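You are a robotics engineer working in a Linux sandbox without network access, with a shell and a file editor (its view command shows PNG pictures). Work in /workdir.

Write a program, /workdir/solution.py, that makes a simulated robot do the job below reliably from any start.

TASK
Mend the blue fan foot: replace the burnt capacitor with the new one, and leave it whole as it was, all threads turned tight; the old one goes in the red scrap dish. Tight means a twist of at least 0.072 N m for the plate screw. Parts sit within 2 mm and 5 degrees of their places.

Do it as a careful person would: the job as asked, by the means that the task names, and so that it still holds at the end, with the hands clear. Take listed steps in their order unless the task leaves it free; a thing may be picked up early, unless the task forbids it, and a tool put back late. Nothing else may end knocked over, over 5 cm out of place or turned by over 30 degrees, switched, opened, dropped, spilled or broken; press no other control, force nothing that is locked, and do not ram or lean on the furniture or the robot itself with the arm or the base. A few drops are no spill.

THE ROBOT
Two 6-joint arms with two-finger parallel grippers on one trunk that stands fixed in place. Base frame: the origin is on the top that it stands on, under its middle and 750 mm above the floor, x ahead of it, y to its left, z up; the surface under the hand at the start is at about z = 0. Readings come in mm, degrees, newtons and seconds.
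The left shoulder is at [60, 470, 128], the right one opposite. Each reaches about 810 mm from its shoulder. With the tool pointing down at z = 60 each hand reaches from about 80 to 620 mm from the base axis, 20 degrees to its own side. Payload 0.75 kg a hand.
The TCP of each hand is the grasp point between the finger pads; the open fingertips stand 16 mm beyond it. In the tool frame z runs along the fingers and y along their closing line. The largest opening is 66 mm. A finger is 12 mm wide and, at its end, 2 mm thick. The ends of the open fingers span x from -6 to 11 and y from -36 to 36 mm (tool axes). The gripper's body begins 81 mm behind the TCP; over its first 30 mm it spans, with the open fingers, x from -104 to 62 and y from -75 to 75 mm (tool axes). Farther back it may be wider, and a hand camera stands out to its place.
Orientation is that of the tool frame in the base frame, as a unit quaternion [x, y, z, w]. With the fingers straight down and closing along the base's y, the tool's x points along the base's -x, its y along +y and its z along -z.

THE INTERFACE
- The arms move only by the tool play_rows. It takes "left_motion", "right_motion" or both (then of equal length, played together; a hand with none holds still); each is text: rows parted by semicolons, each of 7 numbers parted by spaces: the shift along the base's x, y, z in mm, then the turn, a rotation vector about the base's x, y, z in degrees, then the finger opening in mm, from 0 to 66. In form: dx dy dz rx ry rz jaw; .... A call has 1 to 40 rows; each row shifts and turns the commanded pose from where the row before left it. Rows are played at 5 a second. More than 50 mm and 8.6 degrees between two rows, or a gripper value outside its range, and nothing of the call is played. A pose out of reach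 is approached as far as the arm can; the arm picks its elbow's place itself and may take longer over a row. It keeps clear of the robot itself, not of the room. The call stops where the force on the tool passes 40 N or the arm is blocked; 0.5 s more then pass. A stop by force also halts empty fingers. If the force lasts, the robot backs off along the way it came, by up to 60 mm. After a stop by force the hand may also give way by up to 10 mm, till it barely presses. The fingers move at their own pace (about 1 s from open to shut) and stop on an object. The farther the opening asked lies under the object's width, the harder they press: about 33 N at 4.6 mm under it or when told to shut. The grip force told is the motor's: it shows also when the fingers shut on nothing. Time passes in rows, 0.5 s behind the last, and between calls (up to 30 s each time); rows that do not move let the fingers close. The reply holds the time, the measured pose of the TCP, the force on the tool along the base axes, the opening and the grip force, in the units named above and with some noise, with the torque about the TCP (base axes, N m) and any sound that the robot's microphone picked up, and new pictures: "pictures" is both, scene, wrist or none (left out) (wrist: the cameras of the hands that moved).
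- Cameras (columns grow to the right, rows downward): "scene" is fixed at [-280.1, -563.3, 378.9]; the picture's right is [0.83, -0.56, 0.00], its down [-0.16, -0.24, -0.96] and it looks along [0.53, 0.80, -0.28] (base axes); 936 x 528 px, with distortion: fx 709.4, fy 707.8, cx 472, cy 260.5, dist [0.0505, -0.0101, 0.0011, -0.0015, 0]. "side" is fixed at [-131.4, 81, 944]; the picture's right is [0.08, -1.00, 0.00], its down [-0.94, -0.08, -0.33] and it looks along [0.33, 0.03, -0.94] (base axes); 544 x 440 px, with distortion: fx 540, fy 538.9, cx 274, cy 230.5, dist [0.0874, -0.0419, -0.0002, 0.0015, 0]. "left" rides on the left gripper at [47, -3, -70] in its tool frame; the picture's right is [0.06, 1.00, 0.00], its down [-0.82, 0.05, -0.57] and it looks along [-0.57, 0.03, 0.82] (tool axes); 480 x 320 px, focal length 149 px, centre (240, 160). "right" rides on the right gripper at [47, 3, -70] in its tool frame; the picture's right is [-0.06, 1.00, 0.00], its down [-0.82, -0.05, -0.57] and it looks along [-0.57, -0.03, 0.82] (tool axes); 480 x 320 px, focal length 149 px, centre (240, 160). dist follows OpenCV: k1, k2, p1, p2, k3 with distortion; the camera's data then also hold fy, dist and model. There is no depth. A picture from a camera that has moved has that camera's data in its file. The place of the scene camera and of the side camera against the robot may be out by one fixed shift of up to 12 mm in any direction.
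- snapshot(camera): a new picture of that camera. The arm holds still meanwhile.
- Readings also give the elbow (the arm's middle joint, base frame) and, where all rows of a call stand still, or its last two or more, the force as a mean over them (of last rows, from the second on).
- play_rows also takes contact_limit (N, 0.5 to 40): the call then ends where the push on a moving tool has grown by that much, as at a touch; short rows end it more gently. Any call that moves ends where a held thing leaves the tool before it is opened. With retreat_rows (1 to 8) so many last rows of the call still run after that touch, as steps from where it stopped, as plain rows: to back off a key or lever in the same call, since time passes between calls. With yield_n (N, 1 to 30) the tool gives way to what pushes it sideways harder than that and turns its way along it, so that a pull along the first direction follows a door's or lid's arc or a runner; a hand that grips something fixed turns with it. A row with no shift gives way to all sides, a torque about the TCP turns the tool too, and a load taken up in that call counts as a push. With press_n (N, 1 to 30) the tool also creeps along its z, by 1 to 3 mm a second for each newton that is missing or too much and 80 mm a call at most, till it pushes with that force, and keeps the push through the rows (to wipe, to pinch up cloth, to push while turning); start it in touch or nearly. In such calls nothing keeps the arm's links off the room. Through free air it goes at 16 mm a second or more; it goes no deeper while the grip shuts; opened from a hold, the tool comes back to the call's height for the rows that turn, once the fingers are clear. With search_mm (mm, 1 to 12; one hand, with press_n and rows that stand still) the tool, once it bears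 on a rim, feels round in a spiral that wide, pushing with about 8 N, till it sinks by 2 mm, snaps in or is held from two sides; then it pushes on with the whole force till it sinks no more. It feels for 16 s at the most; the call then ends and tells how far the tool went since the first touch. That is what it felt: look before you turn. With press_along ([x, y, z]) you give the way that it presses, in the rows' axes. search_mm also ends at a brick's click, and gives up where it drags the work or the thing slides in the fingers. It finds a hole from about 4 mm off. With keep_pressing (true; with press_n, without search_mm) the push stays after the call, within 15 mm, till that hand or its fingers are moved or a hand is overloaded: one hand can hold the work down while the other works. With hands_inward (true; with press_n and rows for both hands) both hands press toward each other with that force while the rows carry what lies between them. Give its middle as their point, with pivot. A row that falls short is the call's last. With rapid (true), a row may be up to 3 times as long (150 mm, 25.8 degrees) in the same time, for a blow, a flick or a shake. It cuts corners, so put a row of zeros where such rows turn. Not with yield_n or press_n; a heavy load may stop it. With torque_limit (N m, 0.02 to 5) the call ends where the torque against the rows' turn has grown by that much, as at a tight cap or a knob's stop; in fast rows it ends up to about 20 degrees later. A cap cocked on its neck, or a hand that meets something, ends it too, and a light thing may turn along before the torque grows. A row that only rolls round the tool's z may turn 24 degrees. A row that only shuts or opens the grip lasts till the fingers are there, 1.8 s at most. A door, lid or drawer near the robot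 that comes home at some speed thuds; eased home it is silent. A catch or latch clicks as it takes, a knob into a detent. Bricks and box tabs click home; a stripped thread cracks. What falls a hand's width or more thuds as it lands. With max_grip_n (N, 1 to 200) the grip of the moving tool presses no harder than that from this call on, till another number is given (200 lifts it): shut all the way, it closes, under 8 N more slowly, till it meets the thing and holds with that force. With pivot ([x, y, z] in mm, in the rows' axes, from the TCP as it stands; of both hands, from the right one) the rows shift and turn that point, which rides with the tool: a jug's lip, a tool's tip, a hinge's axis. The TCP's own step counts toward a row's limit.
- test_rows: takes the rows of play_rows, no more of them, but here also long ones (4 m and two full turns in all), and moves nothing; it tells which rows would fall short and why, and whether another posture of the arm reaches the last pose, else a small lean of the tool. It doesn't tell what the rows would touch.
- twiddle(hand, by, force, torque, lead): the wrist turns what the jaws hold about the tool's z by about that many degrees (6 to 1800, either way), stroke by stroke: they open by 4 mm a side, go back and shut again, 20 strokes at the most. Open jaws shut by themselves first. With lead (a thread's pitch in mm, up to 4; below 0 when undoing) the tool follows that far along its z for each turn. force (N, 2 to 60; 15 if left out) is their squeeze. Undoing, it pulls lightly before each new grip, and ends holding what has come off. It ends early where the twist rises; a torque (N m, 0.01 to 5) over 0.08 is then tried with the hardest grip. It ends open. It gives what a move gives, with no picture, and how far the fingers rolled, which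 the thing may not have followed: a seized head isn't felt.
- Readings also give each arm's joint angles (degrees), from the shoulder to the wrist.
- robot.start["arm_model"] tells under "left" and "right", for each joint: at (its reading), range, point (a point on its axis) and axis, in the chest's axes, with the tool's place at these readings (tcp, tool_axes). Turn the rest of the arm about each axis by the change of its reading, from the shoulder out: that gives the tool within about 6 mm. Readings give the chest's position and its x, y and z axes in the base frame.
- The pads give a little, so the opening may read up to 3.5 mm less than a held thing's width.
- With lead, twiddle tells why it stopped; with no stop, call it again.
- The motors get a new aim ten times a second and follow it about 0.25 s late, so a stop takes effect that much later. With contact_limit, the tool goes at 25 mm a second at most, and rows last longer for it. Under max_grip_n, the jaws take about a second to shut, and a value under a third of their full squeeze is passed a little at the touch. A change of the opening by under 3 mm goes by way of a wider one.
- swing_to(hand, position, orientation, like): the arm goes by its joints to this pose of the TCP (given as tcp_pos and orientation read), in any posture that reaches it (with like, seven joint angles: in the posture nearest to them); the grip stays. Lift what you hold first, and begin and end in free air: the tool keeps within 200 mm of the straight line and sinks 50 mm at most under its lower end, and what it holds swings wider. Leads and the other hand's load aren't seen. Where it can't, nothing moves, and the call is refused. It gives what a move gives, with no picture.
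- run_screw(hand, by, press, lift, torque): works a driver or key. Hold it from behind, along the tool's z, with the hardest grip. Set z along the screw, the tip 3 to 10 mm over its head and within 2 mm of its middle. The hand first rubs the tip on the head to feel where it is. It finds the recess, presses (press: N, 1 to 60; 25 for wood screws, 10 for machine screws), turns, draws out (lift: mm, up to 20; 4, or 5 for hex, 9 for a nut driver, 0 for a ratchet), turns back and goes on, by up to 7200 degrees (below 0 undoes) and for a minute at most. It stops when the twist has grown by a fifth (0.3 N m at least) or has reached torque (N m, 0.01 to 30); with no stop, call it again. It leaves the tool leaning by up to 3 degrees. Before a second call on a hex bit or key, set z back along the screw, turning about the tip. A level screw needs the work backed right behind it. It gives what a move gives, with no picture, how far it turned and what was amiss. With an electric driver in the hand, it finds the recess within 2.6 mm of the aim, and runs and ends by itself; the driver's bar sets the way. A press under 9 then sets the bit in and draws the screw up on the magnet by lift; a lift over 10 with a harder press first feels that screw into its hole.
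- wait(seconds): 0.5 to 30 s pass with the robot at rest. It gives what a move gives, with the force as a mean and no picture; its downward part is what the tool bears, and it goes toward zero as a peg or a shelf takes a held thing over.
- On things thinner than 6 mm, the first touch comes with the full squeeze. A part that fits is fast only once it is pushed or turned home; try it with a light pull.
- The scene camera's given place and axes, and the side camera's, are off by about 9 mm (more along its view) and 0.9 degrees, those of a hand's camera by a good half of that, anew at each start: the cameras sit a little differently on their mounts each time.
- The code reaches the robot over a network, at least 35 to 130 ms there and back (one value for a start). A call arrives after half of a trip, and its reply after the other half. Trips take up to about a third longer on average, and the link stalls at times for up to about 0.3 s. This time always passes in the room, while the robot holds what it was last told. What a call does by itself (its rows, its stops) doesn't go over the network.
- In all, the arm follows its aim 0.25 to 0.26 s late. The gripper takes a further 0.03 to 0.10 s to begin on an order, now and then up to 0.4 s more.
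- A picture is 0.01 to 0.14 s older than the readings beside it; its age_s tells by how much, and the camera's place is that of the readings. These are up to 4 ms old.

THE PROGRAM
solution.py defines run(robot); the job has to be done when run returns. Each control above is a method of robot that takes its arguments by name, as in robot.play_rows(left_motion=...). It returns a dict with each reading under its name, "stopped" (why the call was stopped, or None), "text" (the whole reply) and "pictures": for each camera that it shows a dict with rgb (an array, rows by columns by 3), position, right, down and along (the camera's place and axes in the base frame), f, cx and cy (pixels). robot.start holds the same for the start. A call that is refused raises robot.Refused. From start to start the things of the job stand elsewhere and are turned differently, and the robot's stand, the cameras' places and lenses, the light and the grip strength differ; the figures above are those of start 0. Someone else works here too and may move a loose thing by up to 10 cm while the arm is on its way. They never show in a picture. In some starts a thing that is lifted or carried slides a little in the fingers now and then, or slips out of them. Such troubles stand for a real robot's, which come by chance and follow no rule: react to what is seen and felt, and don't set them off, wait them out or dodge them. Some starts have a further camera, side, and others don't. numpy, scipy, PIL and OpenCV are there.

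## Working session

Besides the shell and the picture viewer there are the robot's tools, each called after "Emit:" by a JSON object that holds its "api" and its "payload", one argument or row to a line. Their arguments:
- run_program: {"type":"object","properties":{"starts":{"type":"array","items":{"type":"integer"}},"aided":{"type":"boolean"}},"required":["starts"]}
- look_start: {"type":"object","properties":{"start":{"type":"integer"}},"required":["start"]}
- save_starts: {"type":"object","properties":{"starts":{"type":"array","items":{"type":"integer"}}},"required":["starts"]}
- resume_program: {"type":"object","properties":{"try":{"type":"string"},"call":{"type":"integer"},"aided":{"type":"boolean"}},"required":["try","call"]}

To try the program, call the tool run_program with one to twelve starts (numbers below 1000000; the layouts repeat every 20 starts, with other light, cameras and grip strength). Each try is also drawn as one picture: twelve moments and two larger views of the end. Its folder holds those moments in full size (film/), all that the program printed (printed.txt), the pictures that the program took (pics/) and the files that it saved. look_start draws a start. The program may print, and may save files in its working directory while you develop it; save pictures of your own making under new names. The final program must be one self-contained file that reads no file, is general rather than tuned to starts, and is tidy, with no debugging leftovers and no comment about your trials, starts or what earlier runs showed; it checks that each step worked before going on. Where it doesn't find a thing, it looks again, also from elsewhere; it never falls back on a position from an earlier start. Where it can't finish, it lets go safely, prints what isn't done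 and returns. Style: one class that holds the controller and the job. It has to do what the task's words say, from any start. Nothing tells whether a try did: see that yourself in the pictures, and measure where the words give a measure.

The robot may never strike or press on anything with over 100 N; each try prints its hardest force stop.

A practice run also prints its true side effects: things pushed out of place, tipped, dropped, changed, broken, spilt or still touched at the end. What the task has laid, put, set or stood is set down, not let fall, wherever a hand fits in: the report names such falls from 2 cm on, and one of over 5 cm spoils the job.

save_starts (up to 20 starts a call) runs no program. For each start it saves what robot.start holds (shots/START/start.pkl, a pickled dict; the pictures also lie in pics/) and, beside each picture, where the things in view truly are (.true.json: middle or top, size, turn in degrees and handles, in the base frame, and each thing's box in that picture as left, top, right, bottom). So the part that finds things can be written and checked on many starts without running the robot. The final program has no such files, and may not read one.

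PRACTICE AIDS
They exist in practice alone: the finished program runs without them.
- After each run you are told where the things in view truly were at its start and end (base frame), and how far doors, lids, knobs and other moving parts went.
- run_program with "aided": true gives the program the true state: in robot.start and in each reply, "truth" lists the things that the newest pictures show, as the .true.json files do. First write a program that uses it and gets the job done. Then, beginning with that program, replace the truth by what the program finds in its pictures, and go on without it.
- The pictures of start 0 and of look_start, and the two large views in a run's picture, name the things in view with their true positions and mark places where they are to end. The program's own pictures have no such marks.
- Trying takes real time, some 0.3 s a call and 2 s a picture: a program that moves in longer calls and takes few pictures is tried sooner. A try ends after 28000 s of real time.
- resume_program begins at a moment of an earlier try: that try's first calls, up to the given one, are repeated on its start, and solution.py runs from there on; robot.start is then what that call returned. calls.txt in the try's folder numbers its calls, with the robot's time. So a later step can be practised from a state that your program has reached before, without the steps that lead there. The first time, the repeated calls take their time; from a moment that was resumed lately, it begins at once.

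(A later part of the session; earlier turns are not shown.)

```bash
cd /workdir; cat src/40* src/50* src/80* src/90*
```

```text
    # ------------------------------------------------------------------ the screws

    @staticmethod
    def roll_steps(arm, angles):
        """Steps that roll the hand to these angles round a pinched head; above zero tightens."""
        pivot = frame((PAD_X - 0.8, 0, 0))
        poses = [arm.command @ pivot @ frame(turn=(0, 0, angle)) @ np.linalg.inv(pivot) for angle in (0, *angles)]
        return [gap(*pair) for pair in zip(poses[1:], poses)]

    def pinch_screw(self, arm, screw, roll, rise):
        """Take hold of a screw's head, with the hand rolled from its middle and the fingertips this high."""
        yaw = roll - 20 * arm.side
        for aside in (0, 0, 1.5, -1.5):
            self.unsettle()
            self.inspect(arm)
            grip = upright(screw + [aside, 0, arm.level + TIP + rise], yaw) @ frame((-PAD_X, 0, 0))
            if self.grasp(arm, grip, 26, HEAD_WIDTH):
                short = self.pose(arm)[2, 3] - grip[2, 3]
                arm.level += short if short > 0.7 else 0
                dbg('#%d' % self.robot.n, 'pinch', arm.name, '%.1f %.1f' % (short, arm.level), arm.force)
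                return
            rise = max(rise - 1.5, -1)
        raise RuntimeError("a screw's head can't be gripped")

    def twirl(self, arm, strokes, rise):
        """Give the pinched head a round of strokes, with the fingertips just over the plate; False if it is lost."""
        clear = self.pose(arm)[2, 3] - TIP - arm.level
        angles, jaws = zip(*strokes)
        steps = self.roll_steps(arm, angles)
        steps[1][2] += 1.5 if clear < -0.2 and arm.force[2] > 3.5 else np.clip(0.5 * (rise - clear), -1, 0.5)
        return self.play(arm, list(zip(steps, jaws)), rapid=True) and abs(arm.opening - HEAD_WIDTH) < 1.5

    def leave_screw(self, arm):
        self.set_jaw(arm, 22 if arm.opening > 2 else 0)
        self.move(arm, raised(self.pose(arm), 30), learn=False)
        self.swing(arm, arm.joints)

    def spin_screw(self, screw, rounds):
        """Twirl a screw out or in with the hand on its side."""
        arm, rounds = self.use(self.left if screw[1] > 0 else self.right), list(rounds)
        for _ in range(8):
            self.pinch_screw(arm, screw, STROKE / 2 if rounds[0] in UNDO else -STROKE / 2, rounds[0][1])
            while rounds and self.twirl(arm, *rounds[0]):
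                rounds.pop(0)
            self.leave_screw(arm)
            if not rounds:
                return
            arm.level -= 0.4
        raise RuntimeError("a screw keeps slipping out of the fingers")

    def wring(self, arm):
        """Turn the pinched head on in short steps; True once it bears the twist over many readings."""
        for step in self.roll_steps(arm, range(5, 186, 5)):
            twists = []
            while not twists or np.mean(twists) > TWIST - 0.005 * (8 - len(twists)):
                if len(twists) == 8:
                    return True
                if not self.play(arm, [(STILL if twists else step, 0)]) or abs(arm.opening - HEAD_WIDTH) > 1.5:
                    return False
                twists.append(-arm.moment @ arm.command[:3, 2])
        return False

    def tighten(self, screw):
        arm = self.use(self.left if screw[1] > 0 else self.right)
        for _ in range(6):
            self.pinch_screw(arm, screw, STROKE / 2, -0.4)
            tight = self.wring(arm)
            self.leave_screw(arm)
            if tight:
                return
        raise RuntimeError("a screw doesn't get tight")
    # ------------------------------------------------------------------ the plate

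    def feel_plate(self, arm):
        """The height, by the joints alone, at which the fingertips meet the plate beside its rib."""
        grip = SEAT @ RIB_GRIP
        self.travel(arm, raised(grip, 20), 34)
        self.move(arm, raised(grip, 7), 10)
        push = self.touch_down(arm, raised(grip, -9)[:3, 3], 3)
        level = self.forward(arm, arm.joints)[0][2, 3]
        self.release(arm, push, 34)
        dbg('#%d' % self.robot.n, 'level', level, self.plate_level, self.true('bottom'))
        return level

    def grip_plate(self, arm, pose):
        require(self.grasp(arm, pose @ RIB_GRIP, 34, RIB_WIDTH), "the plate's rib can't be gripped")
        self.hold(arm, RIB_GRIP)

    def free_plate(self, arm):
        """Lift the plate out of its seat and aside; False if the foot holds it back or comes along."""
        self.unsettle()
        self.inspect(arm)
        self.grip_plate(arm, SEAT)
        self.steer(arm, raised(self.held(arm), 12)[:3, 3], 3)
        self.shift(arm, (-18, 0, 2))
        view = self.picture(arm)
        rim = sample(view.blue, project(view, view.camera, filled((70, 0, RIM_Z), (86, 40, RIM_Z), 1))).mean()
        dbg('#%d' % self.robot.n, 'rim', rim, self.held(arm)[:3, 3], arm.force, self.true('blue fan'))
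        if rim < 0.18 or self.held(arm)[0, 3] > -7:
            self.shift(arm, (18, 0, -2))
            self.seat_plate(arm)
        return arm.load is not None

    def survey(self, arm, ends, height):
        """Pictures from above a stretch, taken from either side of it in turn."""
        views = []
        for index, spot in enumerate(np.linspace(*ends, int(np.linalg.norm(ends[1] - ends[0]) / 100) + 2)):
            above = upright((spot[0] + 30 * (-1) ** index, spot[1] + 15 * arm.side, height), -90 * arm.side)
            self.travel(arm, above, 66, (height, OVERHEAD_Z))
            views.append(self.picture(arm))
        return views

    def find_plate(self, arm, ends):
        """Search for the plate along a stretch, wider and from higher up if need be."""
        for height, margin in ((190, 30), (240, 110)):
            views = self.survey(arm, ends, height)
            spots = filled((*ends.min(0)[:2] - margin, 0), (*ends.max(0)[:2] + margin, 0), 20)[::2]
            fits = [fit_body(views, lying_plate(spot), PLATE[:2], (8, 8, 5, 4, 4, 4), NARROWING) for spot in spots]
            pose, agreed = max(fits, key=lambda fit: fit[1])
            dbg('#%d' % self.robot.n, 'find plate %.2f' % agreed, gap(pose, np.eye(4)), self.true('bottom', 'blue fan'))
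            if agreed > 0.5:
                return pose
        raise RuntimeError("the plate isn't found")

    def approach_plate(self, arm):
        """Bring the hand over the loose plate and see just where it lies; it may have fallen into its seat."""
        if self.slip is not None:
            self.plate = self.find_plate(arm, self.slip)
        for _ in range(3):
            self.travel(arm, self.plate @ frame((0, 20, 70)) @ RIB_GRIP, 66)
            pose, agreed = fit_body([self.picture(arm)], self.plate, PLATE[:2], (5, 5, 3, 2, 2, 3), NARROWING)
            dbg('#%d' % self.robot.n, 'plate %.2f' % agreed, gap(pose, np.eye(4)), self.true('bottom', 'blue fan'))
            self.plate = pose if agreed > 0.55 else self.find_plate(arm, np.tile(pose[:3, 3], (2, 1)))
            if agreed > 0.55:
                break
        if np.abs(self.plate[:2, 3]).max() < 3:
            self.plate = self.slip = None

    def pick_plate(self, arm):
        """Take the plate if it is off its seat, and lift it till its screws hang free."""
        if arm.load is None and (self.plate is not None or self.slip is not None):
            self.approach_plate(arm)
            if self.plate is not None:
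                self.grip_plate(arm, self.plate)
                self.steer(arm, raised(self.held(arm), 12)[:3, 3], 3)

    def carry_plate(self, arm, goal):
        """Bring the plate over a place, high enough for its screws to clear the rim."""
        self.shift(arm, (0, 0, CARRY_Z - self.held(arm)[2, 3]))
        self.see_load(arm, PLATE, 3)
        self.carry(arm, raised(goal, CARRY_Z - goal[2, 3]))
        self.see_load(arm, PLATE, 3)

    def seat_plate(self, arm):
        """Let the plate down into the rim. Swirling it drags the tip of each screw into its boss."""
        middle = SEAT[:3, 3]
        self.steer(arm, middle + [0, 0, 10], 2)
        self.steer(arm, middle + [0, 0, 6], 1.2)
        dbg('seat', self.held(arm)[:3, 3], self.true('plate s', 'blue f'))
        for radius in (2.5, 4.5):
            self.swirl(arm, middle, radius)
            dbg('seat', self.held(arm)[:3, 3], self.true('plate s', 'blue f'))
        push = self.touch_down(arm, middle - [0, 0, 8], 3)
        dbg('seat', self.held(arm)[:3, 3], self.true('plate s', 'blue f'))
        self.swirl(arm, middle, 2.5)
        dbg('seat', self.held(arm)[:3, 3], self.true('plate s', 'blue f'))
        self.plate = None
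        self.release(arm, push, 22)

    def take_plate_off(self):
        """Rest the plate across a corner of the tray, where its screws can hang down."""
        arm = self.use(self.left)
        if self.dish is None:
            self.find_dish(arm)
        self.pick_plate(arm)
        if arm.load is None and not self.free_plate(arm):
            for screw in SCREWS[::-1]:
                self.spin_screw(screw, UNDO[-1:])
            raise RuntimeError("a screw still held the plate")
        self.plate = frame((-97 * np.sign(self.dish[0, 3]), 232, 16))
        self.carry_plate(arm, self.plate)
        self.release(arm, self.lower(arm, self.plate), 22)

    def put_plate_back(self):
        arm = self.use(self.left)
        if arm.load is None and self.slip is None:
            self.unsettle()
            self.inspect(arm)
            self.move(arm, upright((0, 0, 90), -90), 10)
            self.look(arm)
        self.pick_plate(arm)
        if arm.load is None:
            self.grip_plate(arm, raised(SEAT, 2))
        else:
            self.carry_plate(arm, SEAT)
        self.seat_plate(arm)
        require(self.feel_plate(arm) < self.plate_level + 1.2, "the plate stands proud of its seat")

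    # ------------------------------------------------------------------ the job

    def draw_tray(self):
        """Find the foot, and slide its tray to where both hands reach all screws."""
        self.recover()
        self.calibrate(self.use(self.left), (175, 35))
        self.slide_tray(WORK_Y + self.left.offsets[7])
        self.plate_level = self.feel_plate(self.left)

    def ready_right_hand(self):
        self.calibrate(self.use(self.right), -self.left.offsets[6:8] - [0, 15])
        self.find_driver(self.right)

    def empty_hand(self, arm):
        """Put what the hand still holds back where it was taken."""
        if arm.load is not None:
            self.travel(arm, raised(arm.origin, 60))
            self.release(arm, self.lower(arm, arm.origin @ arm.load), arm.opening + 10)

    def return_tray(self):
        if abs(self.tray_shift) > 10:
            self.slide_tray(-self.tray_shift)

    def recover(self):
        """Get both hands into free air, with their commands known."""
        for arm in (self.left, self.right):
            if arm.load is None:
                self.set_jaw(arm, min(arm.opening + 12, 66))
            if self.held(arm)[2, 3] < 95:
                self.shift(arm, (0, 0, 100 - self.held(arm)[2, 3]))
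            self.swing(arm, arm.joints)

    def attempt(self, words, action, *arguments):
        """Do one step of the job, several times if need be; False if it doesn't work."""
        for again in range(5):
            try:
                if again:
                    self.recover()
                action(*arguments)
                return True
            except (RuntimeError, self.robot.Refused) as trouble:
                print(f"Trouble with {words}: {trouble}.")
        return False

    def steps(self):
        return [("finding the fan foot", self.draw_tray),
                ("getting the right hand ready", self.ready_right_hand),
                *(("undoing the screws", self.spin_screw, screw, UNDO) for screw in SCREWS[::-1]),
                ("taking the plate off", self.take_plate_off),
                ("putting the burnt capacitor in the dish", self.scrap_old_capacitor),
                ("fitting the new capacitor", self.fit_new_capacitor),
                ("putting the plate back", self.put_plate_back),
                *(("running the screws in", self.spin_screw, screw, RUN_IN) for screw in SCREWS),
                *(("tightening the screws", self.tighten, screw) for screw in SCREWS[[2, 1, 0, 3]]),
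                ("sliding the tray back", self.return_tray)]

    def last_steps(self):
        return [*(("putting down what a hand holds", self.empty_hand, arm) for arm in (self.left, self.right)),
                *(("drawing the hands back", self.park, arm) for arm in (self.left, self.right))]

    def run(self):
        undone = self.steps()
        while undone and self.attempt(*undone[0]):
            undone.pop(0)
        undone += [step for step in self.last_steps() if not self.attempt(*step)]
        if undone:
            print("Not done:", ", ".join(dict.fromkeys(step[0] for step in undone)))
        else:
            print("The fan foot is mended.")


def run(robot):
    FanFootRepair(robot).run()
```

```bash
cd /workdir; cat src/60*; echo ------; cat src_042/70*; diff src/80_job.py src_042/80_job.py; diff src/40_screws.py src_042/40_screws.py
```

```text
    # ------------------------------------------------------------------ the capacitors

    def see_capacitor(self, view, near, reach):
        """The likeliest pose within reach of the new capacitor, darker and cooler than the ground; and its score."""
        red, green, blue = cv2.split(np.log(view.colour + 10))
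        cool = blue - 0.3 * red - 0.9 * green
        grey = view.free * (abs(blue - red - 0.13) < 0.22) * (abs(green - red - 0.03) < 0.1) * (green < 4.75)
        grey *= 1 - cover(view, FOOT)
        if self.plate is not None:
            grey *= 1 - cover(view, place(self.plate, PLATE[0]))
        if self.driver is not None:
            grey *= 1 - cover(view, np.vstack([circle(19, self.driver + [0, 0, z]) for z in (-95, 10)]))
        layers, local, best = cv2.merge([cool, cool ** 2, grey]), grid(reach + 25, 1.5), (None, 0.0)
        for yaw in range(0, 180, 9):
            middle = frame((*near[:2], 0), (0, 0, yaw))
            places, toward = place(middle, local), place(np.linalg.inv(middle), view.camera[:3, 3]) - local
            places[..., 2] += MAT_Z * (2 * abs(places[..., :2]) < TRAY).all(2)
            ground, top = top_view(view, cool, places), top_view(view, layers, places + [0, 0, CAPACITOR[2]])
            mean, square, share = cv2.split(cv2.blur(top, (7, 23)))
            sides = mean - np.array([
                np.where(sign * toward[..., axis] > CAPACITOR[axis] / 2,
                         *(np.roll(cv2.blur(plan, strip), -sign * out, axis) for plan in (ground, top[..., 0])))
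                for axis, strip, out in ((0, (9, 3), 14), (1, (3, 23), 7)) for sign in (-1, 1)])
            score = (sides.min(0) + sides.mean(0)) / (2 * np.sqrt(abs(square - mean ** 2)) + 0.03)
            score *= (share > 0.85) & (sides.min(0) > 0.01) & (abs(places[..., 0] - 30) < 147)
            score *= np.linalg.norm(local, axis=2) < reach
            _, peak, _, (j, i) = cv2.minMaxLoc(score)
            if peak > best[1]:
                best = frame(places[i, j] + [0, 0, CAPACITOR[2] / 2], (0, 0, yaw)), peak
        return best

    def plan_grip(self, pose, goals):
        """The arm, grip, width and goal that move a capacitor from its pose to one of the goals with most room."""
        def room(arm, tool, jaw):
            postures = [self.joints_for(arm, raised(tool, height)) for height in (0, 70)]
            if any(joints is None or abs(joints[2] - 82) > 57 or abs(joints[5]) > 168 for joints in postures):
                return -np.inf
            return min(self.clearance(arm, postures[0], jaw), self.clearance(arm, postures[1], 66), 12,
                       postures[1][2] / 4)
        best = 0, None
        for rise, tilt, turn in product((3, 7), (0, -15, 15, -30, 30, -45, 45), (0, 180, 90, 270)):
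            grip = frame((0, 0, rise), (0, 0, turn)) @ frame(turn=(0, 180 + tilt, 0)) @ frame((-PAD_X, 0, 2 - TIP))
            width = CAPACITOR[0] if turn % 180 else CAPACITOR[1]
            merit = 14 - abs(tilt) / 12 - width / 7 - rise / 2
            for arm, goal in product((self.left, self.right), goals):
                if merit + 12 > best[0]:
                    least = min(room(arm, pose @ grip, width + 15), room(arm, goal @ grip, width + 11))
                    if least > 1 and merit + least > best[0]:
                        best = merit + least, (arm, grip, width, goal)
        require(best[1], "no hand gets at the capacitor")
        return best[1]

    def find_dish(self, arm):
        for x, y in ((0, 150), (30, 215), (90, 90), (-40, 90), (60, 280)):
            self.travel(arm, upright((x, y, 250), -90), arm.jaw if arm.load is not None else 66)
            view = self.picture(arm)
            for pose, *sizes in patches(view, view.red > 0.06, 24):
                if np.abs(np.subtract(sizes, DISH)).max() < 15:
                    self.dish = pose
                    return
        raise RuntimeError("the red dish isn't found")

    def pull_old_capacitor(self, arm, helper):
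        """Pull the burnt capacitor with one hand while the other holds the foot down."""
        self.unsettle()
        self.inspect(arm)
        grip = frame((0, 0, 38.5), (-30, 0, 0)) @ upright((0, 0, 0), -90) @ frame((-PAD_X, 0, -10))
        self.move(arm, frame((0, 200, 120)) @ grip, jaw=34)
        self.inspect(helper)
        wall = frame((-77.5, -45, 42), (25, 0, 0)) @ upright((0, 0, 0), 90) @ frame((-PAD_X, 0, 0))
        self.move(helper, raised(wall, 43), jaw=30)
        self.move(helper, raised(wall, 5), 10, learn=False)
        self.set_jaw(helper, 0)
        require(helper.opening > 2, "the foot can't be held down")
        require(self.grasp(arm, grip, 34, CAPACITOR[1]), "the burnt capacitor can't be gripped")
        self.hold(arm, np.linalg.inv(SOCKET) @ grip)
        self.move(arm, raised(self.pose(arm), 24), 3, learn=False)
        self.carry(arm, raised(SOCKET, 50), 15)
        self.set_jaw(helper, 30)
        self.move(helper, raised(wall, 60), learn=False)
        self.park(helper)

    def scrap_old_capacitor(self):
        arm = self.use(self.left)
        if arm.load is None:
            self.pull_old_capacitor(arm, self.right)
        for _ in range(3):
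            goal = frame(np.r_[self.dish[:2, 3], DISH_Z + CAPACITOR[2] / 2] - SOCKET[:3, 3]) @ SOCKET
            self.carry(arm, raised(goal, 57))
            view = self.picture(arm)
            floor = project(view, view.camera, circle(24, np.r_[goal[:2, 3], DISH_Z]))
            visible = sample(view.free * (1 - cover(view, place(self.held(arm), 1.2 * BLOCK[0]))), floor) > 0.5
            dbg('#%d' % self.robot.n, 'dish', visible.sum(), np.mean(sample(view.red, floor[visible]) > 0.04))
            if np.mean(sample(view.red, floor[visible]) > 0.04) > 0.8:
                self.release(arm, self.lower(arm, goal), 28)
                return
            self.find_dish(arm)
        raise RuntimeError("the red dish doesn't stay in one place")

    def spot_capacitor(self, arm, near):
        """Take a picture and fit the new capacitor close to a pose; None if it isn't there."""
        view = self.picture(arm)
        pose, score = self.see_capacitor(view, near[:3, 3], 30)
        dbg('#%d' % self.robot.n, 'spot %.1f' % score, pose is not None and gap(pose, np.eye(4)))
        if score < 2.2:
            return None
        pose = min((pose, pose @ frame(turn=(0, 0, 180))), key=lambda p: abs(gap(p, near)[5]))
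        pose, agreed = fit_body([view], pose, BLOCK, (2, 2, 0.5, 0.1, 0.1, 5), (2.5, 1.5, 1.5))
        dbg('     fit %.2f' % agreed, gap(pose, np.eye(4)), self.true('new cap'))
        return pose if agreed * score > 1.5 else None

    def scout_capacitor(self, arm, x, y):
        """Look for the new capacitor round a place, then from straight above what seems to be it; None if it isn't."""
        self.travel(self.use(arm), upright((x, y, OVERHEAD_Z if abs(y) > 100 else 170), -90 * arm.side), 66)
        pose, score = self.see_capacitor(self.picture(arm), (x, y), 150)
        dbg('#%d' % self.robot.n, 'scout %.1f' % score, pose is not None and gap(pose, np.eye(4)))
        for height in (150, OVERHEAD_Z) if score > 1.4 else ():
            above = upright((*pose[:2, 3], height), -90 * arm.side) @ frame((-40, 0, 0))
            joints = self.joints_for(arm, above)
            if joints is not None and self.clearance(arm, joints, 66) > 12:
                self.travel(arm, above)
                return self.spot_capacitor(arm, pose)
        return self.spot_capacitor(arm, pose) if score > 2.2 else None

    def pick_capacitor(self):
        """Search the table for the new capacitor and pick it up."""
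        for scout, x, y in 2 * ((self.left, 40, 130), (self.left, 110, 30), (self.right, 10, -150),
                                (self.right, 100, -60), (self.right, -20, -240), (self.left, 60, 230)):
            pose = self.scout_capacitor(scout, x, y)
            if pose is None:
                continue
            for height in (70, 35):
                arm, grip, width, self.socket = self.plan_grip(pose, [SOCKET, SOCKET @ frame(turn=(0, 0, 180))])
                dbg('plan', arm.name, width, Rotation.from_matrix((grip @ frame(turn=(0, 180, 0)))[:3, :3]).as_euler('ZYX', degrees=True))
                self.travel(self.use(arm), raised(pose @ grip, height), 66)
                seen = self.spot_capacitor(arm, pose)
                pose = pose if seen is None else seen
            if seen is not None and self.grasp(arm, pose @ grip, width + 15, width):
                self.hold(arm, grip)
                self.move(arm, raised(self.pose(arm), 70), 15)
                return
        raise RuntimeError("the new capacitor isn't found")

    def plug_in(self, arm, point):
        """Push the capacitor down at a point and let go once it has snapped in; False if it doesn't."""
        self.sounds = ""
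        self.steer(arm, point + [0, 0, 13])
        push = self.touch_down(arm, point - [0, 0, 7]) + 7
        self.press(arm, 7)
        dbg('peck', push, self.held(arm)[:3, 3], self.true('new cap', 'blue fan'), self.sounds)
        if "snap" in self.sounds:
            self.release(arm, push, arm.opening + 12)
        else:
            self.press(arm, -push)
        return arm.load is None

    def fit_new_capacitor(self):
        if self.left.load is None and self.right.load is None:
            self.pick_capacitor()
        arm, goal = self.right if self.left.load is None else self.left, self.socket
        self.travel(arm, raised(goal, 55) @ np.linalg.inv(arm.load))
        self.unsettle()
        self.inspect(arm)
        self.see_load(arm, BLOCK, 0.15)
        self.travel(arm, raised(goal, 50) @ np.linalg.inv(arm.load))
        self.look(arm)
        self.carry(arm, raised(goal, 25), 15)
        for aside in sorted(product((0, 3, -3), (0, 3, -3), [0]), key=np.linalg.norm):
            if self.plug_in(arm, goal[:3, 3] + aside):
                return
        self.carry(arm, raised(goal, 25), 10, learn=False)
        self.empty_hand(arm)
        raise RuntimeError("the new capacitor doesn't snap into its socket")
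------
    # ------------------------------------------------------------------ the screwdriver

    def see_cap(self, arm, near, within):
        """The middle of the screwdriver's red cap, if it shows near this place."""
        view = self.picture(arm)
        for pose, length, width in patches(view, view.red > 0.06, CAP_Z):
            if 25 < width <= length < 45 and np.linalg.norm(pose[:2, 3] - near[:2]) < within:
                return pose[:3, 3]
        return None

    def find_driver(self, arm):
        """Find the screwdriver that stands on the right half of the tray, and end above it."""
        for x, y in ((0, -170), (40, -220), (-40, -140)):
            self.travel(arm, upright((x, y, PARK_Z), 90), 66)
            cap = self.see_cap(arm, (0, -220), 125)
            if cap is not None:
                self.move(arm, upright((*cap[:2], OVERHEAD_Z), DRIVER_YAW))
                cap = self.see_cap(arm, cap, 8)
            if cap is not None:
                self.holder = np.r_[cap[:2], HOLDER_Z]
                return
        raise RuntimeError("the screwdriver isn't found")

    def take_driver(self, arm):
        self.find_driver(arm)
        grip = upright((*self.holder[:2], HANDLE_Z), DRIVER_YAW)
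        self.move(arm, raised(grip, 10), 20)
        self.steer(arm, grip[:3, 3], 3)
        self.set_jaw(arm, 0)
        require(20 < arm.opening < 38, "the screwdriver's handle was missed")
        self.hold(arm, frame((0, 0, DRIVER_TIP_Z - self.pose(arm)[2, 3])))
        arm.origin = None
        self.move(arm, raised(self.pose(arm), 98), 8)
        self.measure_tip(arm)

    def measure_tip(self, arm):
        """Find the driver's black tip in the hand, against the pale mat."""
        length = arm.load[2, 3]
        self.move(arm, upright((15, -200, 240), DRIVER_YAW))
        view = self.picture(arm)
        around = np.mgrid[-6:6:0.1, -6:6:0.1].reshape(2, -1).T + project(view, arm.mount, (0, 0, length))
        bar = ndimage.gaussian_filter(np.log(view.light + 10), (0.9, 1.3), order=(2, 0))
        pixel = around[np.argmax(ndimage.map_coordinates(bar, around.T[::-1]))]
        ray = arm.mount[:3, :3] @ np.r_[(pixel - view.centre) / view.f, 1]
        arm.load = frame(arm.mount[:3, 3] + ray * (length - 6 - arm.mount[2, 3]) / ray[2] + [-1.2, 0, 6])
        return view

    def return_driver(self, arm):
        """Stand the screwdriver in its holder again."""
        for aside in PECKS:
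            seen, score = find_ring(self.measure_tip(arm), self.holder, 14, 4, 10)
            self.holder = seen if score > 0.3 else self.holder
            dbg(self.holder, score, arm.load[:3,3])
            mouth = frame(self.holder + aside) @ upright((0, 0, 0), DRIVER_YAW)
            self.carry(arm, raised(mouth, 14))
            self.steer(arm, raised(mouth, 3)[:3, 3])
            if not self.touch_down(arm, raised(mouth, -7)[:3, 3], 6):
                break
            self.carry(arm, raised(mouth, 14))
        else:
            raise RuntimeError("the screwdriver doesn't go into its holder")
        home = raised(mouth, DRIVER_TIP_Z - HOLDER_Z)
        self.carry(arm, raised(home, 4), 6, learn=False)
        self.touch_down(arm, raised(home, -2)[:3, 3])
        arm.load = None
        self.set_jaw(arm, 66)
        self.move(arm, raised(self.pose(arm), OVERHEAD_Z - HANDLE_Z), 20)

    def tighten(self, screw):
        """Set the driver into a screw and turn till the twist is well over what is asked."""
        arm = self.use(self.right)
        if arm.load is None:
            self.take_driver(arm)
        for aside in PECKS:
            head = upright(screw + aside + [0, 0, PLATE_Z + HEAD_HEIGHT], 115)
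            self.travel(arm, raised(head, 22) @ np.linalg.inv(arm.load))
            self.unsettle(0.6, 0.3)
            self.look(arm)
            self.carry(arm, raised(head, 14))
            self.steer(arm, raised(head, 3)[:3, 3])
            push = self.touch_down(arm, raised(head, -8)[:3, 3], 3)
            self.press(arm, 8)
            j = arm.joints[5]; p0 = self.held(arm)[:3, 3] - screw  # dbg(
            steps = self.roll_steps(arm, arm.load, range(6, 181, 6))
            free = self.play(arm, [(step, 0) for step in steps], torque_limit=TWIST)
            astray = np.linalg.norm(self.held(arm)[:2, 3] - screw[:2])
            dbg('#%d' % self.robot.n, 'tighten', screw[:2], p0, self.held(arm)[:3, 3] - screw, not free, '%.0f' % (arm.joints[5] - j))
            if free:
                self.press(arm, -8 - push)
            self.move(arm, raised(self.pose(arm), 28), learn=False)
            self.swing(arm, arm.joints)
            if not free and astray < 4.5:
                return
        self.measure_tip(arm)
        raise RuntimeError("a screw doesn't get tight")

16c16,18
<         if arm.load is not None:
---
>         if arm.load is not None and arm.origin is None:
>             self.return_driver(arm)
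>         elif arm.load is not None:
47c49
<                 ("getting the right hand ready", self.ready_right_hand),
---
>                 ("finding the screwdriver", self.ready_right_hand),
54a57
>                 ("putting the screwdriver back", self.empty_hand, self.right),
1c1
<     # ------------------------------------------------------------------ the screws
---
>     # ------------------------------------------------------------------ the screws, by hand
4,6c4,5
<     def roll_steps(arm, angles):
<         """Steps that roll the hand to these angles round a pinched head; above zero tightens."""
<         pivot = frame((PAD_X - 0.8, 0, 0))
---
>     def roll_steps(arm, pivot, angles):
>         """Steps that roll the hand to these angles about a pivot in its own frame; above zero tightens."""
10,13c9,11
<     def pinch_screw(self, arm, screw, roll, rise):
<         """Take hold of a screw's head, with the hand rolled from its middle and the fingertips this high."""
<         yaw = roll - 20 * arm.side
<         for aside in (0, 0, 1.5, -1.5):
---
>     def pinch_screw(self, arm, screw, yaw, rise):
>         """Take hold of a screw's head that stands this far out."""
>         for aside in PECKS[:4]:
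16c14
<             grip = upright(screw + [aside, 0, arm.level + TIP + rise], yaw) @ frame((-PAD_X, 0, 0))
---
>             grip = upright(screw + aside + [0, 0, arm.level + TIP + rise], yaw) @ frame((-PAD_X, 0, 0))
29c27
<         steps = self.roll_steps(arm, angles)
---
>         steps = self.roll_steps(arm, frame((PAD_X - 0.8, 0, 0)), angles)
33,37d30
<     def leave_screw(self, arm):
<         self.set_jaw(arm, 22 if arm.opening > 2 else 0)
<         self.move(arm, raised(self.pose(arm), 30), learn=False)
<         self.swing(arm, arm.joints)
< 
39c32
<         """Twirl a screw out or in with the hand on its side."""
---
>         """Twirl a screw with the hand on its side. A head that is run home may twist out of the fingers."""
40a34
>         yaw = -20 * arm.side + (STROKE if rounds[0] in UNDO else -STROKE) / 2
42c36
<             self.pinch_screw(arm, screw, STROKE / 2 if rounds[0] in UNDO else -STROKE / 2, rounds[0][1])
---
>             self.pinch_screw(arm, screw, yaw, rounds[0][1])
45,46c39,42
<             self.leave_screw(arm)
<             if not rounds:
---
>             self.set_jaw(arm, 22 if arm.opening > 2 else 0)
>             self.move(arm, raised(self.pose(arm), 30), learn=False)
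>             self.swing(arm, arm.joints)
>             if rounds in ([], RUN_IN[-1:]):
50,71d45
< 
<     def wring(self, arm):
<         """Turn the pinched head on in short steps; True once it bears the twist over many readings."""
<         for step in self.roll_steps(arm, range(5, 186, 5)):
<             twists = []
<             while not twists or np.mean(twists) > TWIST - 0.005 * (8 - len(twists)):
<                 if len(twists) == 8:
<                     return True
<                 if not self.play(arm, [(STILL if twists else step, 0)]) or abs(arm.opening - HEAD_WIDTH) > 1.5:
<                     return False
<                 twists.append(-arm.moment @ arm.command[:3, 2])
<         return False
< 
<     def tighten(self, screw):
<         arm = self.use(self.left if screw[1] > 0 else self.right)
<         for _ in range(6):
<             self.pinch_screw(arm, screw, STROKE / 2, -0.4)
<             tight = self.wring(arm)
<             self.leave_screw(arm)
<             if tight:
<                 return
<         raise RuntimeError("a screw doesn't get tight")
```

```bash
cd /workdir; cat e.py; echo ----; cat e_stress.py | head -80; echo ---; cat devwrap.py; cat sh.sh mk.sh
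```

```text
S=int(os.getcwd().split('start')[-1]) if 'start' in os.getcwd() else 0
def main(d):
    d.stage=getattr(d,'stage',0)
    def wrap_(k,step):
        def f(*a):
            d.stage=k
            try: step[1](*a)
            except Exception:
                dbg('#%d'%d.robot.n,'FAIL',k,' < '.join('%s:%d'%(f.name,f.lineno) for f in traceback.extract_tb(__import__('sys').exc_info()[2])[:0:-1]),traceback.format_exc().split('\n')[-2]); d.snap('scene','plate','capac','blue fan','driver'); d.save(); raise
            d.stage=k+1
            if k in (5,6,7,8,9,13): d.snap('scene'); d.save()
            dbg('#%d'%d.robot.n,'DONE',k,step[1].__name__,d.reply['t'],d.true('plate','capac','blue fan','dish'))
        return (step[0],f,*step[2:])
    A,B=d.steps(),d.last_steps()
    W=[wrap_(k,s) for k,s in enumerate(A+B)]; first=d.stage
    Dev.steps=lambda s: W[first:min(len(A),LAST+1)]
    Dev.last_steps=lambda s: W[max(first,len(A)):LAST+1]
    d.run()
LAST=99
----
S=int(os.getcwd().split('start')[-1]) if 'start' in os.getcwd() else 0
def main(d):
    d.stage=getattr(d,'stage',0)
    def wrap_(k,step):
        def f(*a):
            d.stage=k
            try: step[1](*a)
            except Exception:
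                dbg('#%d'%d.robot.n,'FAIL',k,' < '.join('%s:%d'%(f.name,f.lineno) for f in traceback.extract_tb(__import__('sys').exc_info()[2])[:0:-1]),traceback.format_exc().split('\n')[-2]); d.snap('scene','plate','capac','blue fan','driver'); d.save(); raise
            d.stage=k+1
            if k in (5,6,7,8,9,13): d.snap('scene'); d.save()
            dbg('#%d'%d.robot.n,'DONE',k,step[1].__name__,d.reply['t'],d.true('plate','capac','blue fan','dish'))
        return (step[0],f,*step[2:])
    A,B=d.steps(),d.last_steps()
    W=[wrap_(k,s) for k,s in enumerate(A+B)]; first=d.stage
    Dev.steps=lambda s: W[first:min(len(A),LAST+1)]
    Dev.last_steps=lambda s: W[max(first,len(A)):LAST+1]
    d.run()
LAST=99
ERR={372:(4,0),373:(0,4),374:(-3,-3),375:(0,-4)}
_see=Dev.see_load
def see_load(s,arm,parts,give):
    _see(s,arm,parts,give)
    if parts is BLOCK and S in ERR and not getattr(s,'erred',0):
        s.erred=1; arm.load=np.linalg.inv(s.pose(arm))@frame((*ERR[S],0))@s.held(arm); dbg('ERR',ERR[S])
Dev.see_load=see_load
_free=Dev.free_plate
def free_plate(s,arm):
    r=_free(s,arm)
    if r and S in (376,377,378) and not getattr(s,'forced',0):
        s.forced=1; dbg('FORCED'); s.shift(arm,(18,0,-2)); s.seat_plate(arm); return False
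    return r
Dev.free_plate=free_plate
def scr(s,arm):
    p=np.array(s.reply[arm.name+'_tcp_pos'])[:2]
    return min([t for t in s.robot.truth if t['name']=='plate screw'],key=lambda t:np.linalg.norm(np.array(t['centre'][:2])-p))
_wr=Dev.wring
def wring(s,arm):
    n0=s.robot.n; y0=scr(s,arm)['yaw']; j0=arm.joints[5]; r=_wr(s,arm); y1=scr(s,arm)['yaw']
    dbg('#%d-%d'%(n0,s.robot.n),'wring',arm.name,r,'roll %.0f screw %.0f o %.1f grip %.0f'%(arm.joints[5]-j0,(y0-y1+30)%360-30,arm.opening,s.reply[arm.name+'_gripper_force']))
    if r and S%2==0:
        out=[]
        for st in s.roll_steps(arm,range(5,31,5)):
            T=[]
            for k in range(3): s.play(arm,[(STILL if k else st,0)]); T.append(-arm.moment@arm.command[:3,2])
            out.append('%.2f/%d'%(np.mean(T),wrap(y1-scr(s,arm)['yaw'])))
            if arm.opening<6: break
        dbg('   more',*out,'o',arm.opening)
    return r
Dev.wring=wring
---

# ---- development wrapper
import pickle, copy, time, os, traceback
def dbg(*a):
    with open('dbg.txt','a') as f: print(*a,file=f)
np.set_printoptions(precision=2, suppress=True, linewidth=200, floatmode='fixed')
class Proxy:
    def __init__(s, robot):
        s.r=robot; s.start=robot.start; s.Refused=robot.Refused; s.log=[robot.start]; s.job=None; s.n=0; s.truth=robot.start.get('truth',[])
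    def __getattr__(s, name):
        f=getattr(s.r,name)
        def call(**k):
            if s.job is not None: s.log[-1]['state']=s.job.state()
            rep=f(**k); s.n+=1
            rec=dict(rep); rec['call']=(name,k); rec['n']=s.n; s.log.append(rec)
            if rep.get('truth'): s.truth=rep['truth']
            ex=[l for l in rep['text'].split('\n') if not l.startswith(('left_','right_','chest','t:','left joints','right joints','taken','stops so far'))]
            if ex: dbg('  !',s.n,name,ex)
            return rep
        return call
class Dev(FanFootRepair):
    def __init__(s, robot, resume=None):
        p=Proxy(robot); super().__init__(p); p.job=s
        if resume:
            for name,n in resume:
                L=pickle.load(open(f'/workdir/runs/{name}/log.pkl','rb')); r=[r for r in L if r.get('n')==n][0]
                if abs([q['t'] for q in L if 't' in q and q.get('n',0)<=n][-1]-robot.start['t'])<3: break
            old=pickle.loads(r['state'])
            for k in ('left','right'): getattr(s,k).__dict__.update(old.pop(k).__dict__)
            s.__dict__.update(old); p.n=n; p.log[0]['n']=n
            if r is not L[-1]:
                prev=pickle.loads([q for q in L if q.get('n')==n-1][0]['state'])
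                for k in ('left','right'): getattr(s,k).command=prev[k].command; getattr(s,k).jaw=prev[k].jaw
    def state(s): return pickle.dumps({k:v for k,v in s.__dict__.items() if k not in('robot','reply')})
    def save(s):
        s.robot.log[-1]['state']=s.state(); pickle.dump(s.robot.log,open('log.pkl','wb'))
    def show(s,arm,tag=''):
        P=s.pose(arm)
        dbg('#%d'%s.robot.n,tag,'t',s.reply['t'],P[:3,3],Rotation.from_matrix((P@frame(turn=(0,180,0)))[:3,:3]).as_euler('zxy',degrees=True),'F',arm.force,'Mz',arm.moment[2],'o',arm.opening)
    def true(s,*n): return ' | '.join('%s %d %d %d y%d t%d'%(t['name'][:7],*t['centre'],t.get('yaw') or 0,t.get('tilt') or 0) for t in s.robot.truth if any(k in t['name'] for k in n) and 'centre' in t)
    def snap(s,a,*n): s.robot.snapshot(camera=a if isinstance(a,str) else a.name); n and dbg('   ',s.true(*n))
    def look(s,arm,*a,**k):
        v=super().look(arm,*a,**k); dbg('#%d'%s.robot.n,'look',arm.name,'%.2f'%v.agreed,v.surprise); return v
    def move(s,arm,goal,*a,**k):
        r=super().move(arm,goal,*a,**k)
        with open('moves.txt','a') as f: print('#%d'%s.robot.n,arm.name,goal[:3,3],gap(s.pose(arm),goal),arm.lead[:3],arm.force,file=f)
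        return r
def run(robot):
    d=Dev(robot,globals().get('RESUME'))
    try: main(d)
    finally: d.save()
#!/bin/bash
# sh.sh run_start pattern : compact dbg
grep -E "$2" runs/$1/dbg.txt | sed -E 's/plate s ([0-9-]+ [0-9-]+ [0-9]+) y[0-9-]+ /s \1/g; s/blue fa /F /g; s/ +/ /g' | cut -c1-${3:-200}
#!/bin/bash
# mk.sh [experiment file]: build solution.py
cd /workdir
python3 - <<'PY'
import glob,re
parts=[open(f).read().strip('\n') for f in sorted(glob.glob('src/*.py'))]
t='\n\n'.join(parts[:-1])+'\n\n\n'+parts[-1]+'\n'
open('core.py','w').write(t)
open('clean.py','w').write(''.join(l for l in t.splitlines(True) if 'dbg(' not in l))
PY
if [ -n "$1" ]; then cat core.py devwrap.py $1 > solution.py; else cp clean.py solution.py; fi
python3 -m py_compile solution.py clean.py; date
```

```bash
cd /workdir; for s in 372 373 374 375 376 377 378 379 380 381 382 383; do echo == $s; sort runs/043_start$s/printed.txt | uniq -c | cut -c1-150; done; ./sh.sh 043_start379 "wring|more" 220 | head -40
```

```text
== 372
      1 Not done: tightening the screws, sliding the tray back
      3 Trouble with taking the plate off: a screw still held the plate.
      6 Trouble with tightening the screws: a screw doesn't get tight.
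== 373
      1 The fan foot is mended.
      2 Trouble with taking the plate off: a screw still held the plate.
      3 Trouble with tightening the screws: a screw doesn't get tight.
== 374
      1 Not done: tightening the screws, sliding the tray back
      1 Trouble with fitting the new capacitor: the new capacitor doesn't snap into its socket.
      1 Trouble with taking the plate off: a screw still held the plate.
      8 Trouble with tightening the screws: a screw doesn't get tight.
== 375
      1 Not done: tightening the screws, sliding the tray back
      1 Trouble with fitting the new capacitor: the new capacitor doesn't snap into its socket.
      5 Trouble with tightening the screws: a screw doesn't get tight.
== 376
      1 Not done: tightening the screws, sliding the tray back
      3 Trouble with taking the plate off: a screw still held the plate.
      5 Trouble with tightening the screws: a screw doesn't get tight.
== 377
      1 Not done: tightening the screws, sliding the tray back
      2 Trouble with taking the plate off: a screw still held the plate.
      7 Trouble with tightening the screws: a screw doesn't get tight.
== 378
      1 The fan foot is mended.
      3 Trouble with taking the plate off: a screw still held the plate.
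      4 Trouble with tightening the screws: a screw doesn't get tight.
== 379
      1 Not done: tightening the screws, sliding the tray back
      5 Trouble with tightening the screws: a screw doesn't get tight.
== 380
      1 The fan foot is mended.
      3 Trouble with taking the plate off: a screw still held the plate.
      3 Trouble with tightening the screws: a screw doesn't get tight.
== 381
      1 Not done: tightening the screws, sliding the tray back
      1 Trouble with taking the plate off: a screw still held the plate.
      5 Trouble with tightening the screws: a screw doesn't get tight.
== 382
      1 Not done: tightening the screws, sliding the tray back
      1 Trouble with taking the plate off: a screw still held the plate.
      8 Trouble with tightening the screws: a screw doesn't get tight.
== 383
      1 Not done: fitting the new capacitor, putting the plate back, running the screws in, tightening the screws, sliding the tray back
      5 Trouble with fitting the new capacitor: the new capacitor isn't found.
#442-510 wring right False roll 184 screw 129 o 7.6 grip 33
#525-614 wring right True roll 179 screw 14 o 7.9 grip 33
#630-671 wring left False roll -185 screw 186 o 7.9 grip 33
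#687-737 wring left False roll -184 screw 22 o 7.6 grip 32
#752-806 wring left False roll -184 screw 7 o 7.6 grip 32
#821-871 wring left False roll -184 screw 11 o 7.9 grip 33
#886-937 wring left False roll -184 screw 9 o 7.6 grip 33
#952-1001 wring left False roll -184 screw 1 o 7.6 grip 33
#1022-1067 wring left False roll -184 screw 0 o 7.6 grip 33
#1082-1131 wring left False roll -184 screw 7 o 7.6 grip 33
#1146-1196 wring left False roll -184 screw 4 o 7.9 grip 32
#1211-1261 wring left False roll -184 screw 4 o 7.9 grip 33
#1276-1321 wring left False roll -185 screw 4 o 7.9 grip 33
#1336-1379 wring left False roll -140 screw 2 o 0.0 grip 24
#1400-1447 wring left False roll -184 screw 3 o 7.9 grip 34
#1463-1512 wring left False roll -184 screw 3 o 7.9 grip 33
#1527-1574 wring left False roll -184 screw 2 o 7.9 grip 33
#1589-1632 wring left False roll -125 screw 0 o 5.8 grip 33
#1647-1697 wring left False roll -185 screw 2 o 7.9 grip 32
#1713-1758 wring left False roll -184 screw 0 o 7.9 grip 33
#1779-1829 wring left False roll -184 screw 2 o 7.9 grip 33
#1844-1899 wring left False roll -184 screw 0 o 7.6 grip 33
#1914-1968 wring left False roll -184 screw 0 o 7.6 grip 32
#1983-2032 wring left False roll -184 screw 2 o 7.9 grip 33
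#2047-2094 wring left False roll -184 screw 1 o 7.9 grip 33
#2109-2161 wring left False roll -184 screw 1 o 7.9 grip 33
#2182-2224 wring left False roll -130 screw 0 o 6.1 grip 33
#2239-2294 wring left False roll -184 screw 1 o 7.6 grip 33
#2310-2359 wring left False roll -184 screw 0 o 7.6 grip 33
#2374-2425 wring left False roll -184 screw 1 o 7.6 grip 33
#2440-2494 wring left False roll -185 screw 1 o 7.6 grip 34
#2509-2568 wring left False roll -184 screw 1 o 7.6 grip 34
```

```bash
cd /workdir; cat lib.py | head -70; cat > tmp/wr.py <<'E'
from lib import *
import re,pickle,sys
from scipy.spatial.transform import Rotation as R
for s in range(372,383):
    d=f'runs/043_start{s}/'
    L={r.get('n'):r for r in pickle.load(open(d+'log.pkl','rb'))}
    print('==',s)
    rows=[]
    for l in open(d+'dbg.txt'):
        m=re.match(r'#(\d+)-(\d+) wring (\w+) (\w+) roll (\S+) screw (\S+) o (\S+) grip (\S+)',l)
        if not m: continue
        a,b,h=int(m[1]),int(m[2]),m[3]
        T=[]
        for n in range(a+1,b+1):
            r=L[n]; z=R.from_quat(r[h+'_orientation']).as_matrix()[:,2]
            moving=any(float(v) for v in r['call'][1][h+'_motion'].split()[:6])
            if moving: T.append(-np.array(r[h+'_moment'])@z)
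        T=np.array(T)
        p=L[a][h+'_tcp_pos']
        rows.append((h[0],round(p[0]/50),m[4][0],int(m[6]),T,m[8],L[a][h+'_force'][2]))
    last=None
    for h,p,ok,sc,T,g,fz in rows:
        if (h,p)!=last: print('\n ',h,p,'g',g,end=': '); last=(h,p); k=0
        k+=1
        if k<6: print('%s %d° %.3f/%.3f |'%(ok,sc,T[1:6].mean() if len(T)>1 else 0,T[-15:].mean()),end=' ')
    print()
    del L
E
./py tmp/wr.py
```

```text
import pickle,sys,numpy as np,glob,os
sys.path.insert(0,'/workdir')
from core import *
np.set_printoptions(precision=2, suppress=True, linewidth=220, floatmode='fixed')
class Fake:
    def __init__(s,start): s.start=start
    def snapshot(s,camera): return s.rep
def views(run,hand=None,sel=None):
    """yield (n, job, arm, view, rec) for each hand picture of a run"""
    L=pickle.load(open(f'/workdir/runs/{run}/log.pkl','rb'))
    F=Fake(L[0]); j=FanFootRepair(F)
    for r in L[1:]:
        for nm in ('left','right'):
            if nm in r.get('pictures',{}) and hand in (None,nm) and 'state' in r and (sel is None or r['n'] in sel):
                j.__dict__.update(pickle.loads(r['state'])); F.rep=r; a=getattr(j,nm)
                v=j.picture(a); v.rgb=r['pictures'][nm]['rgb']
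                yield r['n'],j,a,v,r
def crop(v,c,w,h,sc,pts=(),txt='',img=None):
    x0,y0=int(c[0])-w//2,int(c[1])-h//2
    im=v.rgb[...,::-1] if img is None else np.clip(img,0,255).astype(np.uint8)
    if im.ndim==2: im=np.dstack([im]*3)
    im=cv2.copyMakeBorder(im,300,300,300,300,0)[y0+300:y0+300+h,x0+300:x0+300+w]
    im=cv2.resize(im,None,fx=sc,fy=sc,interpolation=cv2.INTER_CUBIC)
    for k,P in enumerate(pts):
        for p in np.reshape(P,(-1,2)):
            cv2.circle(im,tuple(np.int32(np.clip(((p-[x0,y0])+.5)*sc*16,-1e6,1e6))),18,[(0,255,0),(0,0,255),(255,255,0),(255,0,255)][k%4],-1,cv2.LINE_AA,4)
    cv2.putText(im,str(txt),(2,12),0,.42,(0,255,255))
    return im
def sheet(ims,cols,out='/workdir/tmp/m.png'):
    ims=list(ims)
    while len(ims)%cols: ims.append(0*ims[0])
    cv2.imwrite(out,np.vstack([np.hstack(ims[i:i+cols]) for i in range(0,len(ims),cols)]))

def plan(v,cam,c,half,res,z,img=None):
    """top view: image right = -y, up = +x"""
    x,y=np.mgrid[half:-half:-res,half:-half:-res]
    px=project(v,cam,np.stack([x+c[0],y+c[1],np.full(x.shape,float(z))],-1)).astype(np.float32)
    im=np.ascontiguousarray(v.rgb[...,::-1]) if img is None else np.clip(img,0,255).astype(np.uint8)
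    im=cv2.remap(im,px[...,0],px[...,1],cv2.INTER_CUBIC)
    return im if im.ndim==3 else np.dstack([im]*3)
def mark(im,c,half,res,pts,col=(0,255,0)):
    for p in np.reshape(pts,(-1,np.shape(pts)[-1])):
        cv2.circle(im,(int((half-(p[1]-c[1]))/res*16),int((half-(p[0]-c[0]))/res*16)),14,col,-1,cv2.LINE_AA,4)
    return im
def circ(c,r,n=24):
    a=np.arange(n)*2*np.pi/n
    return np.array(c,float)+r*np.c_[np.cos(a),np.sin(a),0*a][:,:len(c)]
def state(run,n):
    L=pickle.load(open(f'/workdir/runs/{run}/log.pkl','rb'))
    return SimpleNamespace(**pickle.loads([r for r in L if r.get('n')==n][0]['state']))
def trace(run,hand,n0,n1):
    L=pickle.load(open(f'/workdir/runs/{run}/log.pkl','rb')); j=FanFootRepair(Fake(L[0]))
    for r in L[1:]:
        if n0<=r['n']<=n1 and 't' in r and 'state' in r:
            yield r,j,pickle.loads(r['state'])[hand]
def sil(v,P,parts): return project(v,v.camera,place(P,silhouette(v,P,parts)[0]))
def pr(P): return np.r_[P[:3,3],Rotation.from_matrix(P[:3,:3]).as_euler('xyz',degrees=True)]
def tr(r,*n): return ' | '.join('%s %d %d %d y%d t%d'%(t['name'][:7],*t['centre'],t.get('yaw') or 0,t.get('tilt') or 0) for t in r.get('truth',[]) if any(k in t['name'] for k in n) and 'centre' in t)
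def capset():
    A=pickle.load(open('/workdir/tmp/capset.pkl','rb'))
    for a in A:
        v=SimpleNamespace(**a['v'].__dict__); v.rgb=v.colour; v.colour=np.float32(v.colour); v.free=np.float32(v.free); v.light=v.colour@np.float32([.299,.587,.114])
        yield SimpleNamespace(**{**a,'v':v})
== 372

  r 5 g 30: F 114° 0.060/0.125 | F 11° 0.139/0.147 | F 10° 0.108/0.151 | F 9° 0.117/0.133 | F 0° 0.102/0.147 | 
  l 2 g 29: F 162° 0.088/0.075 | F 11° 0.106/0.105 | F 4° 0.112/0.093 | F 10° 0.132/0.104 | 
  l 3 g 30: F 7° 0.097/0.102 | F 5° 0.117/0.119 | F 3° 0.114/0.112 | F 4° 0.107/0.119 | F 2° 0.100/0.105 | 
== 373

  r 5 g 33: F 125° 0.052/0.186 | F 8° 0.161/0.166 | T 5° 0.151/0.144 | 
  l 3 g 33: F 143° 0.067/0.118 | F 7° 0.141/0.130 | F 12° 0.118/0.126 | F 2° 0.119/0.121 | F 9° 0.110/0.129 | 
  l 5 g 33: F 164° 0.068/0.105 | F 15° 0.144/0.118 | F 13° 0.119/0.118 | F 9° 0.128/0.116 | F 3° 0.134/0.121 | 
  r 2 g 33: F 135° 0.051/0.139 | F 16° 0.133/0.151 | F 15° 0.141/0.169 | F 9° 0.126/0.152 | F 8° 0.142/0.163 | 
== 374

  r 5 g 25: F 114° 0.051/0.142 | F 13° 0.114/0.136 | F 9° 0.111/0.155 | F 7° 0.107/0.162 | F 6° 0.121/0.161 | 
  l 2 g 26: F 182° 0.045/0.076 | F 119° 0.080/0.113 | F 11° 0.105/0.100 | F 9° 0.110/0.103 | F 8° 0.113/0.103 | 
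== 375

  r 5 g 34: F 124° 0.058/0.149 | F 8° 0.141/0.168 | F 5° 0.143/0.143 | F 14° 0.149/0.173 | T 8° 0.120/0.156 | 
  l 3 g 33: F 175° 0.085/0.119 | F 16° 0.128/0.121 | F 12° 0.155/0.115 | F 6° 0.153/0.135 | F 7° 0.135/0.118 | 
== 376

  r 5 g 33: F 116° 0.054/0.131 | F 16° 0.133/0.173 | F 13° 0.137/0.153 | T 8° 0.135/0.151 | 
  l 3 g 33: F 38° 0.145/0.137 | F 14° 0.122/0.146 | F 11° 0.142/0.129 | F 4° 0.130/0.126 | F 7° 0.147/0.130 | 
== 377

  r 5 g 21: F 105° 0.056/0.145 | F 8° 0.086/0.117 | F 8° 0.094/0.141 | F 2° 0.105/0.122 | F 2° 0.109/0.112 | 
  l 3 g 21: F 123° 0.067/0.093 | F 10° 0.119/0.089 | F 4° 0.127/0.101 | F 3° 0.103/0.111 | F 2° 0.099/0.095 | 
== 378

  r 5 g 33: F 113° 0.083/0.172 | T 16° 0.138/0.162 | 
  l 2 g 33: F 136° 0.080/0.147 | F 15° 0.144/0.137 | F 12° 0.124/0.133 | 
  l 3 g 33: F 2° 0.145/0.131 | 
  l 2 g 33: F 7° 0.120/0.146 | 
  l 3 g 33: F 6° 0.114/0.139 | T 3° 0.124/0.140 | 
  l 5 g 34: F 155° 0.094/0.121 | F 15° 0.145/0.127 | F 4° 0.159/0.134 | F 11° 0.146/0.138 | F 6° 0.129/0.126 | 
  r 3 g 33: F 134° 0.075/0.139 | F 12° 0.123/0.145 | F 14° 0.151/0.180 | T 8° 0.135/0.143 | 
== 379

  r 5 g 33: F 129° 0.064/0.164 | T 14° 0.129/0.170 | 
  l 3 g 33: F 186° 0.053/0.099 | F 22° 0.112/0.122 | F 7° 0.122/0.130 | F 11° 0.135/0.113 | F 9° 0.102/0.116 | 
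== 380

  r 5 g 33: F 135° 0.052/0.178 | F 14° 0.127/0.151 | F 15° 0.124/0.174 | F 10° 0.119/0.164 | T 5° 0.117/0.144 | 
  l 3 g 33: F 184° 0.070/0.097 | F 35° 0.129/0.138 | F 12° 0.132/0.143 | F 8° 0.143/0.136 | F 4° 0.152/0.138 | 
  l 5 g 33: F 155° 0.067/0.117 | F 17° 0.134/0.124 | F 5° 0.127/0.115 | F 2° 0.145/0.120 | F 9° 0.142/0.130 | 
  r 3 g 33: F 127° 0.071/0.166 | F 10° 0.158/0.156 | F 7° 0.114/0.182 | F 13° 0.105/0.144 | F 9° 0.122/0.152 | 
== 381

  r 5 g 28: F 122° 0.054/0.162 | F 8° 0.100/0.135 | F 6° 0.138/0.134 | F 3° 0.105/0.160 | T 7° 0.098/0.157 | 
  l 2 g 28: F 152° 0.045/0.085 | F 8° 0.103/0.089 | F 7° 0.124/0.110 | F 5° 0.117/0.105 | 
  l 3 g 28: F 2° 0.089/0.103 | F 2° 0.108/0.109 | F 2° 0.109/0.103 | F 2° 0.084/0.108 | F 5° 0.093/0.099 | 
== 382

  r 5 g 28: F 115° 0.034/0.129 | F 10° 0.091/0.121 | F 5° 0.105/0.116 | F 7° 0.090/0.131 | F 6° 0.082/0.133 | 
  l 3 g 28: F 183° 0.088/0.094 | F 55° 0.096/0.099 | F 6° 0.098/0.103 | F 9° 0.102/0.101 | F 6° 0.111/0.098 | 
```

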